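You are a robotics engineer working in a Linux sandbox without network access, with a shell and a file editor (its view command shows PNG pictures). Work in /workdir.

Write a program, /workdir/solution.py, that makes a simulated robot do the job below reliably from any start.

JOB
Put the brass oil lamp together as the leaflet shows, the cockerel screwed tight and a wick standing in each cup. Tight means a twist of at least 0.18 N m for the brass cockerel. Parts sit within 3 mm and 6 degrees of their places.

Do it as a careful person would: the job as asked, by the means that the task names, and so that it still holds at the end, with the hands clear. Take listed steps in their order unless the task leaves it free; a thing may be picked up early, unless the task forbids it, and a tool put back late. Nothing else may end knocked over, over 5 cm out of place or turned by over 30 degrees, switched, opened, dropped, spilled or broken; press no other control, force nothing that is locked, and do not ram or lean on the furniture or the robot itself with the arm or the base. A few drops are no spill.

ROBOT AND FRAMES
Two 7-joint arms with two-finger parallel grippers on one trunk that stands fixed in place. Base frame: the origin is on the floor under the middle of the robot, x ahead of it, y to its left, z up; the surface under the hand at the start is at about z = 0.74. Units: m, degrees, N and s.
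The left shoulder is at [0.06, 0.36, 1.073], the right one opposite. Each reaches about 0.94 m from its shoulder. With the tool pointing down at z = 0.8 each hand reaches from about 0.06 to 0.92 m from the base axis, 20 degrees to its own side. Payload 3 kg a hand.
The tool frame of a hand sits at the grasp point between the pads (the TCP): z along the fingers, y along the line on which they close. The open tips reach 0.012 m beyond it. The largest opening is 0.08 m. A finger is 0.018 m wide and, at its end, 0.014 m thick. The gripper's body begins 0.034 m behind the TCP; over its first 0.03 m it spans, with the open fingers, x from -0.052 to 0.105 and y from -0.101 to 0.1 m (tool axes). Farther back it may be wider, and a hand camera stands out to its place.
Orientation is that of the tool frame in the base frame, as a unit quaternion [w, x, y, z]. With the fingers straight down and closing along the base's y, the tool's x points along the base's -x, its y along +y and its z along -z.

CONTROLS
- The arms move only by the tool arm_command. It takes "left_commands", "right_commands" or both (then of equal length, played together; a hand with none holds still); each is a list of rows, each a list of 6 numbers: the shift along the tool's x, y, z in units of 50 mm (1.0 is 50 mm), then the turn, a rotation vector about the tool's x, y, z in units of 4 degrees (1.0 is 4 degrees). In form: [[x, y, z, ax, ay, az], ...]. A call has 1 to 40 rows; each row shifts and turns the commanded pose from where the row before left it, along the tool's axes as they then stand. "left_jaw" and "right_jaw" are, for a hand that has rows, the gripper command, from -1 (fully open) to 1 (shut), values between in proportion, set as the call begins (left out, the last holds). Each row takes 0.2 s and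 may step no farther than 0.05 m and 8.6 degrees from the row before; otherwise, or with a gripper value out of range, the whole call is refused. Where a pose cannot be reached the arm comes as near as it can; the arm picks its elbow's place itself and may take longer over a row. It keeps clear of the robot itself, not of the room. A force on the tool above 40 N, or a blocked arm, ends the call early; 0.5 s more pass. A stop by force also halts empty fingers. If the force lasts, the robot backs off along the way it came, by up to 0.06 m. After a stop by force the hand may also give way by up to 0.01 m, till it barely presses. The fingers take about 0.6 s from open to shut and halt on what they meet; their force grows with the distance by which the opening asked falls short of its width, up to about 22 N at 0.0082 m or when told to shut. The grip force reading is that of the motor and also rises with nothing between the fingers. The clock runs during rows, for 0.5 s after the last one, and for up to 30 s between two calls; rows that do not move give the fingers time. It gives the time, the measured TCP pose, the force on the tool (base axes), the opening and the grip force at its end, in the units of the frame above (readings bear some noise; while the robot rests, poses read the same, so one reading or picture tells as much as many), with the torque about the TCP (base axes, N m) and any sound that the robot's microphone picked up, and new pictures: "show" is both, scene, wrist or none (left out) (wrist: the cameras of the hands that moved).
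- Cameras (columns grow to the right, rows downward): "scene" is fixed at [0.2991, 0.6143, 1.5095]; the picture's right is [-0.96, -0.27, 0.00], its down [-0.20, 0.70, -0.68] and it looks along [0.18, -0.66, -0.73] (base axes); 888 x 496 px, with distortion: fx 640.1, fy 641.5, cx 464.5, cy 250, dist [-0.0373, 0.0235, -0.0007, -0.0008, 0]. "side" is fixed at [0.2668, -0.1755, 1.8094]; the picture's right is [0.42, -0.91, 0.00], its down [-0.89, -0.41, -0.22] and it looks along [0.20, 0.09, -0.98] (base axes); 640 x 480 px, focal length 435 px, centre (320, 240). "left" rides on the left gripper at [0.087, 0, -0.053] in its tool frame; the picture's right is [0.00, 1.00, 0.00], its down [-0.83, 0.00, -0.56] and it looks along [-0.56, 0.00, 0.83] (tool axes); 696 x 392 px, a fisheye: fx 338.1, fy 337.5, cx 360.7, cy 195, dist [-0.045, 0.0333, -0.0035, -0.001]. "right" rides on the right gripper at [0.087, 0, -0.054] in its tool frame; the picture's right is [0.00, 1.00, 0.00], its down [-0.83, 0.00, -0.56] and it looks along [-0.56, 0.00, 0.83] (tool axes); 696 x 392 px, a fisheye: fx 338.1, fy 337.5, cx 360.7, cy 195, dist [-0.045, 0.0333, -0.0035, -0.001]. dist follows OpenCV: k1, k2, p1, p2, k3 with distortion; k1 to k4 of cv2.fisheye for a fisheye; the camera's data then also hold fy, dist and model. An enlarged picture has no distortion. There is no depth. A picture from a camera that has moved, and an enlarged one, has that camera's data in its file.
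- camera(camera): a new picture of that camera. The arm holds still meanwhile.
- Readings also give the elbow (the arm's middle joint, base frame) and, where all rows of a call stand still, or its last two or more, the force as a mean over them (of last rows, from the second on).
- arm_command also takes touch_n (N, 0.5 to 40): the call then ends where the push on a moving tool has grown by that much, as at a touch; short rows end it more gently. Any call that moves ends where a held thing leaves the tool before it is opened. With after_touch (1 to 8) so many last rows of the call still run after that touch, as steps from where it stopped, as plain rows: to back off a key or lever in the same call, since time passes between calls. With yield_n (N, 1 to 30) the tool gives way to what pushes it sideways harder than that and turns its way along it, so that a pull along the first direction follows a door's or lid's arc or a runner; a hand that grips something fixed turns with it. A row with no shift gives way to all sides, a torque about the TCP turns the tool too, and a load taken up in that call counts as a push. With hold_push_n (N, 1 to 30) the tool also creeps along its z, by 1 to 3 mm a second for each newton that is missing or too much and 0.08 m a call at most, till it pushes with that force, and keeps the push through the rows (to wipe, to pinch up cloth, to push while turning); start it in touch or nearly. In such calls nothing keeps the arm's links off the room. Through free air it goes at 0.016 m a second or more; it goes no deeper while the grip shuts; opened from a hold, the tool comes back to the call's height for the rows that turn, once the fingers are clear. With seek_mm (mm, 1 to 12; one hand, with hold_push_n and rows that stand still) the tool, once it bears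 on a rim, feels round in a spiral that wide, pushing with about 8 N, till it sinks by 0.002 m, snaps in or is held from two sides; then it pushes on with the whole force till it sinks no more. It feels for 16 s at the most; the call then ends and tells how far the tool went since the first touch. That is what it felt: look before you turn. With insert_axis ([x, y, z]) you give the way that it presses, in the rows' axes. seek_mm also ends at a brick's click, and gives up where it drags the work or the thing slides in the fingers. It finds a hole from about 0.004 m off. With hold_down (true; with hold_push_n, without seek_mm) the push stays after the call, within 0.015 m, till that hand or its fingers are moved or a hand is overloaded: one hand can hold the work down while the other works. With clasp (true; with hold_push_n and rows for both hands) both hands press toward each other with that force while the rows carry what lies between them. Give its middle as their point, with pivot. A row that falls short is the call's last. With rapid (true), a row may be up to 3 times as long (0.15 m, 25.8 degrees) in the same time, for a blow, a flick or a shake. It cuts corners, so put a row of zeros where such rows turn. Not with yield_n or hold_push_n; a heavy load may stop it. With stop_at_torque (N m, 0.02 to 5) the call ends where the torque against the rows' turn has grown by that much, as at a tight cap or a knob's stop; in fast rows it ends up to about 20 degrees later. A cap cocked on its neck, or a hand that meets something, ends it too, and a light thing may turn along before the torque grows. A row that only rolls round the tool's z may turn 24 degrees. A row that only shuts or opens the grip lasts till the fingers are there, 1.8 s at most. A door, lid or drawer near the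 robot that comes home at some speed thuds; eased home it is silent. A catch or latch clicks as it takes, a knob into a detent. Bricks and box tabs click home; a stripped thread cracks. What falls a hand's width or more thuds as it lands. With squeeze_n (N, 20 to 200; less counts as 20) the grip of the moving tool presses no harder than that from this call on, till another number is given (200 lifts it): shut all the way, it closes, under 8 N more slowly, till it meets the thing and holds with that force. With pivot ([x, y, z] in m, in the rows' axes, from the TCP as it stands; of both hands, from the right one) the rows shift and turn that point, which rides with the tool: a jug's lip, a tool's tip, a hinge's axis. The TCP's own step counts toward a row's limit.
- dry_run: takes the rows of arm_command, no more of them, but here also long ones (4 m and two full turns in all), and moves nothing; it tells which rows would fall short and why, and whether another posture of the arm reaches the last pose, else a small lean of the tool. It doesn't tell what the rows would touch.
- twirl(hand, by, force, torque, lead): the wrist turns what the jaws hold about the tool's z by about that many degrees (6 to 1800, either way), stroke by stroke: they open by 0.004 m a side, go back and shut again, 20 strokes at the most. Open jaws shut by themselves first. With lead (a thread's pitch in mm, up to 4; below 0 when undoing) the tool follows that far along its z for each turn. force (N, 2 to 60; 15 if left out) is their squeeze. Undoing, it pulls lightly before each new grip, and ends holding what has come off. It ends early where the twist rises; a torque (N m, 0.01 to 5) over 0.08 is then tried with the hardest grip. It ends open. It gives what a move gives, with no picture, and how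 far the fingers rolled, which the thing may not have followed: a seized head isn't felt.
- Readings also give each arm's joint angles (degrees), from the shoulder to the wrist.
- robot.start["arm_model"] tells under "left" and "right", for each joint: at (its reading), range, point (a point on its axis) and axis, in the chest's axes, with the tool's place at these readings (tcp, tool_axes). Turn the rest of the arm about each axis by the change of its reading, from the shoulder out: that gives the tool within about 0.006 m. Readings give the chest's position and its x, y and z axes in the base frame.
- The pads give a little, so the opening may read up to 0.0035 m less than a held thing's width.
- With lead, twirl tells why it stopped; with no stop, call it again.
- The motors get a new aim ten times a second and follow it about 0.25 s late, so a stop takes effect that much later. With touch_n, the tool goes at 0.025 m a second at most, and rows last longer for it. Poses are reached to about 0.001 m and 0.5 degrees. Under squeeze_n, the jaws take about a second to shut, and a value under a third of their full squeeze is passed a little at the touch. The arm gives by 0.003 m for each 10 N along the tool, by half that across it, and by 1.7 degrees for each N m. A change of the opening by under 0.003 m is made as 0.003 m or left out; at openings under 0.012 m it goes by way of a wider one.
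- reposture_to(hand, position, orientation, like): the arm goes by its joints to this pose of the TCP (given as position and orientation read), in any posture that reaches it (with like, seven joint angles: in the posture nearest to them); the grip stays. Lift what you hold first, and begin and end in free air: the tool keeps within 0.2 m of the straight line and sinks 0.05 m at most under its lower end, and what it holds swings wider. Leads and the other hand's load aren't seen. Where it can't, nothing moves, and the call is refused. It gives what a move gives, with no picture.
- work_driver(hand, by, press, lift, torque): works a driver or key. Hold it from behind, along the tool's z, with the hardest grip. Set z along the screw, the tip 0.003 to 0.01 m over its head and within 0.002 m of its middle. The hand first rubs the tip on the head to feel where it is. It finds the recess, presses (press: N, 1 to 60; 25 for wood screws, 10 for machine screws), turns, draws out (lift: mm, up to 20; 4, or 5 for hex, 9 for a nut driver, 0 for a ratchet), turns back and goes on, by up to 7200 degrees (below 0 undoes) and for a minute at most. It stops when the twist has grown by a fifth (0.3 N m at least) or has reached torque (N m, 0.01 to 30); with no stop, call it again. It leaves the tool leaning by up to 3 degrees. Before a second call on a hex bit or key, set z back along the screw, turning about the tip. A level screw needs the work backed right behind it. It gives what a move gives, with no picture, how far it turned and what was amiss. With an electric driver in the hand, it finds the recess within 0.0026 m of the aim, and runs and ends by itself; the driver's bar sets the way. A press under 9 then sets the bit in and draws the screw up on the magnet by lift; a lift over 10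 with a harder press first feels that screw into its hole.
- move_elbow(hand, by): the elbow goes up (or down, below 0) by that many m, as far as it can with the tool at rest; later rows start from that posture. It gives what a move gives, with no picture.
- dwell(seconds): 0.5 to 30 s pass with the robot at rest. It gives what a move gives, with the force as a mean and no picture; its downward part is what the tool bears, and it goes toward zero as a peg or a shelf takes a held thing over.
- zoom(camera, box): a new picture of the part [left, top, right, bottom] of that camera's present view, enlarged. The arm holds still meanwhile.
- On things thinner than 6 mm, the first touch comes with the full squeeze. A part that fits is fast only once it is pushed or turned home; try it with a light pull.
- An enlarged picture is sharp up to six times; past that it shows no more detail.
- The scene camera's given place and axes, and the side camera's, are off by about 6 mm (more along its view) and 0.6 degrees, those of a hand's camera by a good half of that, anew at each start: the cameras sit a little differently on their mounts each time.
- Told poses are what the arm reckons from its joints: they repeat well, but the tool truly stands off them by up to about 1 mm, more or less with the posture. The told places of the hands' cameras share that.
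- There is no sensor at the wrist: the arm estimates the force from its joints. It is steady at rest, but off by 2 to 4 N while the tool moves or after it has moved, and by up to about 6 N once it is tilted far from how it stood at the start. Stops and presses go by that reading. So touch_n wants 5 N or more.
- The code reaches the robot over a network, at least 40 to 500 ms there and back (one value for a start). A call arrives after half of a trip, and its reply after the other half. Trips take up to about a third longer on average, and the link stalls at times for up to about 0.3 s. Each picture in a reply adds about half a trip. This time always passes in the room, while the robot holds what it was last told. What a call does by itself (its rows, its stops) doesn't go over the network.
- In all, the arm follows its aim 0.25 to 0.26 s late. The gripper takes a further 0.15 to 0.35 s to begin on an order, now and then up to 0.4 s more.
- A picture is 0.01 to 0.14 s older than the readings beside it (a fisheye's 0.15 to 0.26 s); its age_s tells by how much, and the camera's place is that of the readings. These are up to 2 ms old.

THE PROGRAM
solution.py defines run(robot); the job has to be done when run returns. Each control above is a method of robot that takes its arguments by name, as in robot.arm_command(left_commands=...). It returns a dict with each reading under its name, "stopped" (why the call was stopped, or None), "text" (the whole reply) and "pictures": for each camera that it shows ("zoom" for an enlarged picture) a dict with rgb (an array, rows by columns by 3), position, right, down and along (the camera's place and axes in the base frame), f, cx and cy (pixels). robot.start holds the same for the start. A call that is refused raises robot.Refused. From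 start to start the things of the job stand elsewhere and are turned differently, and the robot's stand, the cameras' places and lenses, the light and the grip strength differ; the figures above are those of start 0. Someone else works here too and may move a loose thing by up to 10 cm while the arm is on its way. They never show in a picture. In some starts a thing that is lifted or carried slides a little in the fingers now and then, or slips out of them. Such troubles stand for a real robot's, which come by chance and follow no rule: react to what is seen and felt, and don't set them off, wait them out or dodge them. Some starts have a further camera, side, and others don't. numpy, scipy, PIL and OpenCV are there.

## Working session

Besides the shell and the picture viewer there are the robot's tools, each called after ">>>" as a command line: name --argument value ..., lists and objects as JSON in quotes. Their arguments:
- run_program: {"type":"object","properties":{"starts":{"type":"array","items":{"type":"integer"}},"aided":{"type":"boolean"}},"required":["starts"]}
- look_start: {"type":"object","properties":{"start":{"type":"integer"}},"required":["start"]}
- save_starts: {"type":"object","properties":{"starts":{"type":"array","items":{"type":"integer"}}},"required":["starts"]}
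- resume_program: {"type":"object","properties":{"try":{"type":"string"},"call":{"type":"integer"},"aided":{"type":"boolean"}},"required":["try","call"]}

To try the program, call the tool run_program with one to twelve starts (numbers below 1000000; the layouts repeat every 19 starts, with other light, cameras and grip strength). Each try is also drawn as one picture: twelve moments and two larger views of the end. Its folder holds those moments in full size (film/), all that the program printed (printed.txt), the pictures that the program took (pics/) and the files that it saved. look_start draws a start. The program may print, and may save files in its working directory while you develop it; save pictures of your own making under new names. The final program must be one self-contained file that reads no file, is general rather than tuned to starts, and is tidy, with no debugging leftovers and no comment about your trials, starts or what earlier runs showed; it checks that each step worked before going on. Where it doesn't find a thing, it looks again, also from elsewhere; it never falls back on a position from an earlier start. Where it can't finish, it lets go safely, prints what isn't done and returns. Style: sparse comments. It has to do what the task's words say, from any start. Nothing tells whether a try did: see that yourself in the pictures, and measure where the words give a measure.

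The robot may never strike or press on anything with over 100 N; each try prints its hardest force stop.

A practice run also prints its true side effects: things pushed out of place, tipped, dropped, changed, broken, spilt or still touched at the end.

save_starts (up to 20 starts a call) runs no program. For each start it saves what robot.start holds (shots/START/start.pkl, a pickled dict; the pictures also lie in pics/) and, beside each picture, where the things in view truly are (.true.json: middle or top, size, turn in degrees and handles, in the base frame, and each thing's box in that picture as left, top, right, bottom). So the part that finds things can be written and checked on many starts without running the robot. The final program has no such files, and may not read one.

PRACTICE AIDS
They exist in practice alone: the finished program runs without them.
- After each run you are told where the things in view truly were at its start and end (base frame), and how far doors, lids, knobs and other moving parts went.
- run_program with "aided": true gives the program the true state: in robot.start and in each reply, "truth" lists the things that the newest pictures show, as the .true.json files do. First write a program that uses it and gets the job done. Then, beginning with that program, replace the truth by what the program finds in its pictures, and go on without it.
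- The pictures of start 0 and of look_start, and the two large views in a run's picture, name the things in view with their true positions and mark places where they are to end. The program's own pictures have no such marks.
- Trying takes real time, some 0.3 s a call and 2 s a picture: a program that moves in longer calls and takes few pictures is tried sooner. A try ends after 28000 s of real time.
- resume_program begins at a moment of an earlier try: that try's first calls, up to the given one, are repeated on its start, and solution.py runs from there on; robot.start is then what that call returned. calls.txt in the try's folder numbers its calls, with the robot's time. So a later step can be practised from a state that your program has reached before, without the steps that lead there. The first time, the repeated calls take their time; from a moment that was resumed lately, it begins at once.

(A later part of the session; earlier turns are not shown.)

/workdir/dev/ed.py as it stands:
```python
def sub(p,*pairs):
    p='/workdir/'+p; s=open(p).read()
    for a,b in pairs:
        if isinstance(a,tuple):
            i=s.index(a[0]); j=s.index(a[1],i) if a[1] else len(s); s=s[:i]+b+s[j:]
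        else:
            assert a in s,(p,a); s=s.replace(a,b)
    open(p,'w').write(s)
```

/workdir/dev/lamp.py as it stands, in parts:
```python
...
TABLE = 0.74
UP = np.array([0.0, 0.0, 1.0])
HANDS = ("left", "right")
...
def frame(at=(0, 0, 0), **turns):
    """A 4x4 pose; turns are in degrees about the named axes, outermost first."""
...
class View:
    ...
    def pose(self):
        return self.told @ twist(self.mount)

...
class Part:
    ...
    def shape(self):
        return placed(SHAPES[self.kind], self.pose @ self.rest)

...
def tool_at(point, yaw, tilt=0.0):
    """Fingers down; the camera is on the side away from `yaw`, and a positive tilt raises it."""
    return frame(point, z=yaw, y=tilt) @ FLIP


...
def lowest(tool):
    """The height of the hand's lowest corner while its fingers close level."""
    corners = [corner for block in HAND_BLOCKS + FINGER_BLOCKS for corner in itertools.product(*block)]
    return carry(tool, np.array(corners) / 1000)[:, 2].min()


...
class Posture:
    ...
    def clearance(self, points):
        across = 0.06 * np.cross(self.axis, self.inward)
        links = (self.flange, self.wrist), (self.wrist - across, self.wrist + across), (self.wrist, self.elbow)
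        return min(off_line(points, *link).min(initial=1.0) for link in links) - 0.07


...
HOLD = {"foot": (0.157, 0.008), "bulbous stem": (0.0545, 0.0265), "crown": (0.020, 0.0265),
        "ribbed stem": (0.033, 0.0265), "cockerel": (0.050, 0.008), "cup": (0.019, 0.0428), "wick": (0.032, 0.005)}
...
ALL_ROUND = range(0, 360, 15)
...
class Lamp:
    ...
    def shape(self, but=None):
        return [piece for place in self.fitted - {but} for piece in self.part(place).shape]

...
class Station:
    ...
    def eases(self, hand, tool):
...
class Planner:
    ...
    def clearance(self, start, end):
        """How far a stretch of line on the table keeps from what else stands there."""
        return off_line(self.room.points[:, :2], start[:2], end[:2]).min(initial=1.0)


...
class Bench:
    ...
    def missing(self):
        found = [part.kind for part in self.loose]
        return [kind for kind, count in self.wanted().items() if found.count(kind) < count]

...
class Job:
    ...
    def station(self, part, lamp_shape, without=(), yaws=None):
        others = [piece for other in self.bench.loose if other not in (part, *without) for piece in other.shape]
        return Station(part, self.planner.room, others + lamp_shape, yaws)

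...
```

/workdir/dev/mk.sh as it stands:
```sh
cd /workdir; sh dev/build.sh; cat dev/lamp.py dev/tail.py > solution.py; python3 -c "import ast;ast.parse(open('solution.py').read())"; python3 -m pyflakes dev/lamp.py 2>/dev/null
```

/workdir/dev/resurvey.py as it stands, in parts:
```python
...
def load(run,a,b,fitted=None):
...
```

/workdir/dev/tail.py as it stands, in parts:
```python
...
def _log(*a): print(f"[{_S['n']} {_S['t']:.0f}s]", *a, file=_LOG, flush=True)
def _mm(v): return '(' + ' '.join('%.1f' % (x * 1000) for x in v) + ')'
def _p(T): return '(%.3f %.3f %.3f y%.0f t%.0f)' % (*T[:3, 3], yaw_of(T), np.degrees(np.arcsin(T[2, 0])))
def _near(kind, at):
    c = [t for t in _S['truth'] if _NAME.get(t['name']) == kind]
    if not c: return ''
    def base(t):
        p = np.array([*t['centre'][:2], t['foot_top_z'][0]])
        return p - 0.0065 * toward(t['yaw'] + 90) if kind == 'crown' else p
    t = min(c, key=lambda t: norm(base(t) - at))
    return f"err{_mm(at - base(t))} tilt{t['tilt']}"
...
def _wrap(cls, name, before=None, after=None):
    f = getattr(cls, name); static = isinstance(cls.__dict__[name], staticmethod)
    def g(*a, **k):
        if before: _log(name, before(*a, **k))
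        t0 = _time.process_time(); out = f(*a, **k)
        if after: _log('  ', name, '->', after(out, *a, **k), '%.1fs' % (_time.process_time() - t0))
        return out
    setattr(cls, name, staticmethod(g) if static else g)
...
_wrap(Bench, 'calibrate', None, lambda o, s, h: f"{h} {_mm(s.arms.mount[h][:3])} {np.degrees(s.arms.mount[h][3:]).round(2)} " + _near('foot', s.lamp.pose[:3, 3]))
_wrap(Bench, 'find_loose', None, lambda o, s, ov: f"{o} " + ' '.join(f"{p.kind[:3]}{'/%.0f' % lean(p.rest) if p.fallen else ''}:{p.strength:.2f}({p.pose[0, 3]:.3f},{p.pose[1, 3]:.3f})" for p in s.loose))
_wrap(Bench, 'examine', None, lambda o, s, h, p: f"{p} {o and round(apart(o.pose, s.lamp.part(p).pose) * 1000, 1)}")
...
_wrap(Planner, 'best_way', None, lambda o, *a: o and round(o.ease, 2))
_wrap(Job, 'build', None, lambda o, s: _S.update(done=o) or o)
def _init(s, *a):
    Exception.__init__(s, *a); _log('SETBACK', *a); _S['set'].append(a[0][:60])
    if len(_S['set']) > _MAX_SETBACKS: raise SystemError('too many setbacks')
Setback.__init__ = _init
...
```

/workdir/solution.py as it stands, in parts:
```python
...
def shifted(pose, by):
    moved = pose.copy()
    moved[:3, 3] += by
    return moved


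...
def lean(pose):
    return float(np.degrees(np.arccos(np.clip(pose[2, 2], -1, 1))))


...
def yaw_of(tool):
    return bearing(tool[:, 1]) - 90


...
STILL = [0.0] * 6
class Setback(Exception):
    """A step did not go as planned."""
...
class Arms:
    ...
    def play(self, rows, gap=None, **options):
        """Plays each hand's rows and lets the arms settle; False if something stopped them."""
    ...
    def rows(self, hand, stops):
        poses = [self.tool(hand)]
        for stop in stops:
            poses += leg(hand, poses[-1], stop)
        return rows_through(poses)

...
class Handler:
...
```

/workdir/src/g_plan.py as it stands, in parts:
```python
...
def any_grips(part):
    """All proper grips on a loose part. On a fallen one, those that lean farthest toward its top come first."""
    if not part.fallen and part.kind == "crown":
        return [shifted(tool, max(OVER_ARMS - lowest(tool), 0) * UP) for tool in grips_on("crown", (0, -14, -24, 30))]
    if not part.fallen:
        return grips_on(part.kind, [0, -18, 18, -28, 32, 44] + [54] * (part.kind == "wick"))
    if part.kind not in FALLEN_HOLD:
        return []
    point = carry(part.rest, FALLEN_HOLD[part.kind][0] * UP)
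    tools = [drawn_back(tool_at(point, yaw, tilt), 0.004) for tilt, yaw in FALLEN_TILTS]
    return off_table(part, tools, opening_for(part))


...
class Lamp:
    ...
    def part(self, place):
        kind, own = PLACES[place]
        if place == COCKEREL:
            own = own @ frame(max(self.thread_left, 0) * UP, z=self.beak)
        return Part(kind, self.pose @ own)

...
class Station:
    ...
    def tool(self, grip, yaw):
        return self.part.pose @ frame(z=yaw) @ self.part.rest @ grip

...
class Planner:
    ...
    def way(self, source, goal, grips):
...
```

```bash
cd /workdir; export OMP_NUM_THREADS=1; cat > dev/t6.py <<'EOF'
from mock import *
def go(s,kind,at,lampat=None,fitted=range(10)):
    job=Job(R); b=job.bench; b.lamp.pose,b.loose,job.planner.room=pickle.load(open(f'/workdir/dev/worlds/{s}.pkl','rb'))
    if lampat: b.lamp.pose[:2,3]=lampat
    b.lamp.fitted=set(fitted); p=Part(kind,frame((*at,TABLE))); b.loose=[p]
    src=job.station(p,b.lamp.shape()); print(s,kind,'clear',job.planner.clearance(p.pose[:3,3],p.pose[:3,3]))
    pts=job.planner.room.points; n=pts[(abs(pts[:,1]-at[1])<.1)&(pts[:,0]>.7)]
    print([(round(z-TABLE,2),round(n[abs(n[:,2]-z)<.006][:,0].min(initial=9),3)) for z in np.arange(.745,1.02,.04)])
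    for tilt in (0,18,25,32,44,54,62,-18,-28,-35):
      best=(-9,)
      for h in HANDS:
        for yaw in ALL_ROUND:
            T=tool_at(p.pose[:3,3]+HOLD[kind][0]*UP,yaw,tilt); e=np.array(list(src.eases(h,T)))
            if e.min()>best[0]: best=(round(e.min(),2),h,yaw,int(e.argmin()),round(lowest(T)-TABLE,3))
      print('  ',tilt,best)
go(11,'cup',(.84,.12),(.63,.06));go(2,'wick',(.85,-.26));go(3,'wick',(.52,-.05))
EOF
cd dev; python3 t6.py
```

```text
11 cup clear 0.040000000000000036
[(np.float64(0.01), np.float64(0.88)), (np.float64(0.05), np.float64(0.88)), (np.float64(0.09), np.float64(0.9)), (np.float64(0.13), np.float64(0.91)), (np.float64(0.17), np.float64(0.92)), (np.float64(0.21), np.float64(0.94)), (np.float64(0.25), np.float64(0.95))]
   0 (np.float64(-0.8), 'left', 345, 0, np.float64(0.007))
   18 (np.float64(0.0), 'left', 105, 2, np.float64(0.005))
   25 (np.float64(0.0), 'left', 105, 2, np.float64(0.004))
   32 (np.float64(0.0), 'left', 105, 2, np.float64(0.004))
   44 (np.float64(0.0), 'left', 105, 2, np.float64(0.004))
   54 (np.float64(0.0), 'left', 105, 2, np.float64(0.001))
   62 (np.float64(0.0), 'left', 105, 2, np.float64(-0.008))
   -18 (np.float64(0.0), 'left', 285, 2, np.float64(0.005))
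   -28 (np.float64(0.0), 'left', 285, 2, np.float64(0.004))
   -35 (np.float64(0.0), 'left', 285, 2, np.float64(0.002))
2 wick clear 0.030000000000000027
[(np.float64(0.01), np.float64(0.71)), (np.float64(0.05), np.float64(0.71)), (np.float64(0.09), np.float64(0.71)), (np.float64(0.13), np.float64(0.89)), (np.float64(0.17), np.float64(0.9)), (np.float64(0.21), np.float64(0.91)), (np.float64(0.25), np.float64(0.93))]
   0 (np.float64(-0.08), 'right', 0, 0, np.float64(0.02))
   18 (np.float64(0.0), 'right', 105, 2, np.float64(0.018))
   25 (np.float64(0.0), 'right', 105, 2, np.float64(0.017))
   32 (np.float64(0.0), 'right', 105, 2, np.float64(0.017))
   44 (np.float64(0.0), 'right', 120, 2, np.float64(0.017))
   54 (np.float64(0.0), 'right', 120, 2, np.float64(0.014))
   62 (np.float64(0.0), 'right', 135, 2, np.float64(0.005))
   -18 (np.float64(0.0), 'right', 0, 2, np.float64(0.018))
   -28 (np.float64(-0.0), 'right', 0, 3, np.float64(0.017))
   -35 (np.float64(0.0), 'right', 300, 2, np.float64(0.015))
3 wick clear 0.2531797780234432
[(np.float64(0.01), np.float64(0.77)), (np.float64(0.05), np.float64(0.77)), (np.float64(0.09), np.float64(0.79)), (np.float64(0.13), np.float64(0.8)), (np.float64(0.17), np.float64(0.81)), (np.float64(0.21), np.float64(0.83)), (np.float64(0.25), np.float64(0.84))]
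   0 (np.float64(-1.56), 'right', 0, 3, np.float64(0.02))
   18 (np.float64(-0.14), 'right', 225, 3, np.float64(0.018))
   25 (np.float64(0.0), 'left', 0, 1, np.float64(0.017))
   32 (np.float64(0.0), 'left', 0, 1, np.float64(0.017))
   44 (np.float64(0.0), 'left', 0, 1, np.float64(0.017))
   54 (np.float64(0.05), 'right', 300, 1, np.float64(0.014))
   62 (np.float64(0.47), 'right', 315, 1, np.float64(0.005))
   -18 (np.float64(-0.14), 'right', 45, 3, np.float64(0.018))
   -28 (np.float64(0.0), 'left', 135, 1, np.float64(0.017))
   -35 (np.float64(0.0), 'left', 135, 1, np.float64(0.015))
```

```bash
cd /workdir; export OMP_NUM_THREADS=1; cat > dev/t6.py <<'EOF'
from mock import *
np.set_printoptions(precision=2,suppress=True,linewidth=200)
def go(s,kind,at,lampat=None,fitted=range(10)):
    job=Job(R); b=job.bench; b.lamp.pose,b.loose,job.planner.room=pickle.load(open(f'/workdir/dev/worlds/{s}.pkl','rb'))
    if lampat: b.lamp.pose[:2,3]=lampat
    b.lamp.fitted=set(fitted); p=Part(kind,frame((*at,TABLE))); b.loose=[p]
    src=job.station(p,b.lamp.shape())
    for yaw,tilt in ((0,-18),(0,-28),(0,-35),(180,32),(180,44),(180,54)):
        for h in HANDS:
            T=tool_at(p.pose[:3,3]+HOLD[kind][0]*UP,yaw,tilt); print(yaw,tilt,h,np.array(list(src.eases(h,T))))
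    H=job.planner.room.heights
    return H
H=go(11,'cup',(.84,.12),(.63,.06));H2=go(2,'wick',(.85,-.26))
im=np.hstack([cv2.applyColorMap(np.uint8(np.clip(h[::-1,::-1]/.28,0,1)*255),cv2.COLORMAP_JET) for h in (H,H2)])
cv2.imwrite('a.jpg',cv2.resize(im,None,fx=2,fy=2,interpolation=cv2.INTER_NEAREST))
EOF
cd dev; python3 t6.py
```

```text
0 -18 left [ 0.86  1.    0.52 -0.7   1.55  1.    1.   -0.98  2.14  1.    1.   -0.48  2.1   1.    1.    2.81]
0 -18 right [-2.58  1.    0.52 -1.37 -1.98  1.    1.   -1.41 -1.48  1.    1.   -0.41  0.08  1.    1.    2.82]
0 -28 left [ 1.5   0.73  0.97 -1.21  2.02  1.    1.   -0.87  2.01  0.    1.   -0.7   2.07  1.    1.    1.88]
0 -28 right [-1.96  0.73  0.97 -1.83 -1.15  1.    1.   -2.1  -0.42  0.    1.   -1.61  0.61  1.    1.    1.97]
0 -35 left [ 1.8   0.    1.   -2.01  1.86  0.51  1.   -0.57  1.83  0.    1.   -0.17  1.95  1.    1.    1.51]
0 -35 right [-1.64  0.    1.   -1.95 -0.69  0.51  1.   -2.19  0.18  0.    1.   -2.08  0.91  1.    1.    1.39]
180 32 left [ 1.34  0.    0.27 -1.63  1.35  0.04  1.   -0.83  1.37  0.39  1.   -0.48  1.28  1.    1.    1.63]
180 32 right [-1.77  0.    0.27 -1.74 -0.88  0.04  1.   -2.02 -0.06  0.39  1.   -1.87  0.79  1.    1.    1.64]
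180 44 left [ 1.75  0.    1.   -1.58  1.8   0.    1.   -0.95  1.86  0.    1.   -0.45  1.6   0.63  1.    1.37]
180 44 right [-1.35  0.    1.   -2.19 -0.26  0.    1.   -2.23  0.75  0.    1.   -2.22  1.2   0.58  1.    0.57]
180 54 left [ 1.89  0.    1.   -1.71  2.53  0.    1.   -0.54  2.66  0.    1.   -0.45  2.14  0.    1.    1.45]
180 54 right [-1.18  0.    1.   -2.18  0.02  0.    1.   -2.26  1.12  0.    1.   -1.58  1.74  0.    1.    0.02]
0 -18 left [-5.53  1.    0.    1.99 -5.02  1.    0.39  2.98 -4.59  1.    1.    3.76 -1.46  1.    1.    5.56]
0 -18 right [1.66 1.   0.   0.56 2.35 1.   0.39 1.05 2.43 1.   1.   1.67 2.44 1.   1.   3.65]
0 -28 left [-4.93  1.    0.    2.1  -4.23  1.    0.32  3.3  -3.59  1.    0.98  3.96 -0.96  1.    1.    5.51]
0 -28 right [ 2.33  1.    0.   -0.    2.37  1.    0.32  0.56  2.36  1.    0.98  1.19  2.39  1.    1.    2.96]
0 -35 left [-4.6   1.    0.    1.85 -3.78  1.    0.32  3.   -3.01  1.    0.79  3.65 -0.67  1.    1.    5.38]
0 -35 right [ 2.29  1.    0.   -0.49  2.28  1.    0.32  0.27  2.27  1.    0.79  0.62  2.33  1.    1.    2.44]
180 32 left [-4.73  1.    0.    1.96 -3.96  1.    0.32  3.13 -3.24  1.    0.84  3.78 -0.79  1.    1.    5.43]
180 32 right [ 0.96  1.    0.   -0.29  0.96  1.    0.32  0.37  0.97  1.    0.84  0.85  0.93  1.    1.    2.66]
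180 44 left [-4.29  1.    0.    1.55 -3.33  1.    0.12  2.62 -2.42  1.    0.6   3.28 -0.37  1.    1.    5.27]
180 44 right [ 1.23  1.    0.   -1.18  1.26  1.    0.12 -0.19  1.31  1.    0.6  -0.09  1.11  1.    1.    1.76]
180 54 left [-4.08  1.    0.    1.26 -3.01  1.    0.    2.24 -1.99  1.    0.32  2.69 -0.15  1.    1.    5.21]
180 54 right [ 2.06  1.    0.   -1.14  2.24  1.    0.   -0.64  2.49  1.    0.32 -0.43  1.61  1.    1.    1.15]
```

View /workdir/dev/a.jpg

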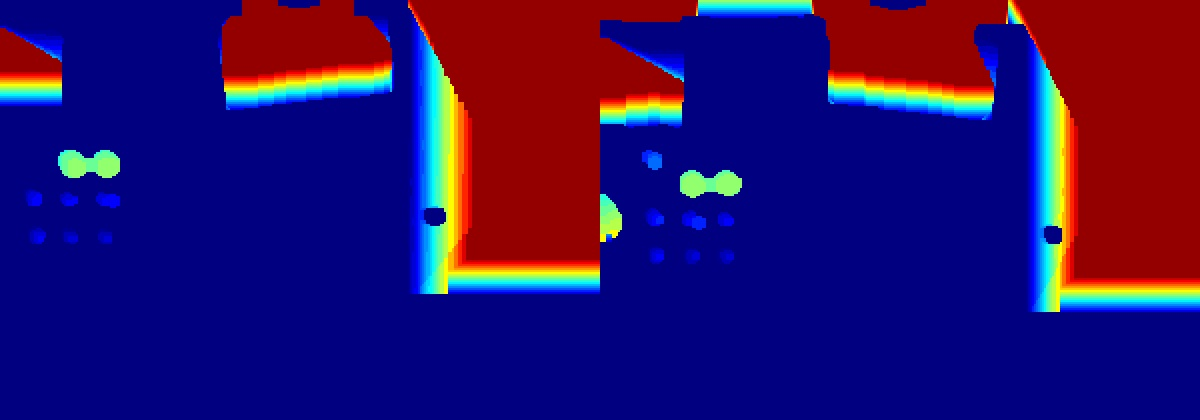

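```bash
cd /workdir; cat > /tmp/e3.py <<'EOF'
import sys; sys.path.insert(0,'/workdir/dev')
from ed import sub
sub('src/g_plan.py',('+ [54] * (part.kind == "wick"))','+ [54, 62] * (part.kind == "wick"))'))
sub('dev/tail.py',
("""lambda o, s, ov: f"{o} " + ' '.join(""","""lambda o, s, ov: f"missing {s.missing()} " + ' '.join("""),
("_wrap(Job, 'build', None, lambda o, s: _S.update(done=o) or o)","""_wrap(Job, 'inspect', None, lambda o, s: _S.update(done=o) or o)
_wrap(Bench, 'close_look', None, lambda o, s, h, p, r: f"{p.kind} r{r} from {p.strength:.2f}/{lean(p.rest):.0f} ({p.pose[0, 3]:.3f},{p.pose[1, 3]:.3f}) " + (f"{o.strength:.2f}/{lean(o.rest):.0f} " if o else 'None ') + _near(p.kind, (o or p).pose[:3, 3]))
_wrap(Job, 'unblock', None, lambda o, s, p: f"{p.kind} {o}")
_wrap(Job, 'draw_out', None, lambda o, s, p: f"{p.kind} {o}")
_wrap(Handler, 'draw_out', lambda s, h, src, T, shift: f"{h} {_p(T)} {_mm(shift)}")
_wrap(Handler, 'stand', None, lambda o, s, h, T: f"{s.bench.loose[-1].pose[:2, 3].round(3)}")
_DROP = {}
_tk = Handler.take
def _take(s, way):
    ok = _tk(s, way); kind = way.source.part.kind
    if 'rng' not in _S: _S['rng'] = np.random.default_rng(int(abs(s.bench.lamp.pose[0, 3]) * 1e7))
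    rng = _S['rng']
    if ok and way.goal.place is not None and (kind, way.goal.place) not in _S.setdefault('dropped', []) and rng.random() < _DROP.get(kind, 0):
        _S['dropped'].append((kind, way.goal.place)); a, h = s.arms, way.hand
        T = a.tool(h); T = shifted(T, (rng.uniform(.93, 1.02) - T[2, 3]) * UP)
        if kind != 'crown': T = tool_at(T[:3, 3], yaw_of(T), rng.uniform(-10, 45))
        a.play({h: a.rows(h, [shifted(a.tool(h), .04 * UP), T])})
        a.play({h: a.rows(h, [shifted(a.tool(h), .05 * UP)])}, 0.07); a.loads.pop(h)
        _log('DROPPED', kind, _p(T)); _S['set'] = _S['set'][:-1]; s.arms.play({h: [STILL] * 10}); raise Setback('dev drop ' + kind)
    return ok
Handler.take = _take"""),
("""_S['set'].append(a[0][:60])
""","""_S['set'] += [a[0][:60]] * ('dev drop' not in a[0])
"""),
(" _S['set'] = _S['set'][:-1];",""))
EOF
python3 /tmp/e3.py; cat dev/mk.sh
cat > dev/mkdrop.sh <<'EOF'
cd /workdir; sh dev/mk.sh; echo "_DROP.update($1); _MAX_SETBACKS = 7" >> solution.py
EOF
sh dev/mkdrop.sh "{'bulbous stem': .5, 'crown': .25, 'ribbed stem': .5, 'cockerel': .9, 'cup': .3, 'wick': .35}"; python3 -c "import ast;ast.parse(open('solution.py').read())"; cd /tmp && python3 -c "
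import sys; sys.path.insert(0,'/workdir'); import solution"
```

```text
cd /workdir; sh dev/build.sh; cat dev/lamp.py dev/tail.py > solution.py; python3 -c "import ast;ast.parse(open('solution.py').read())"; python3 -m pyflakes dev/lamp.py 2>/dev/null
```

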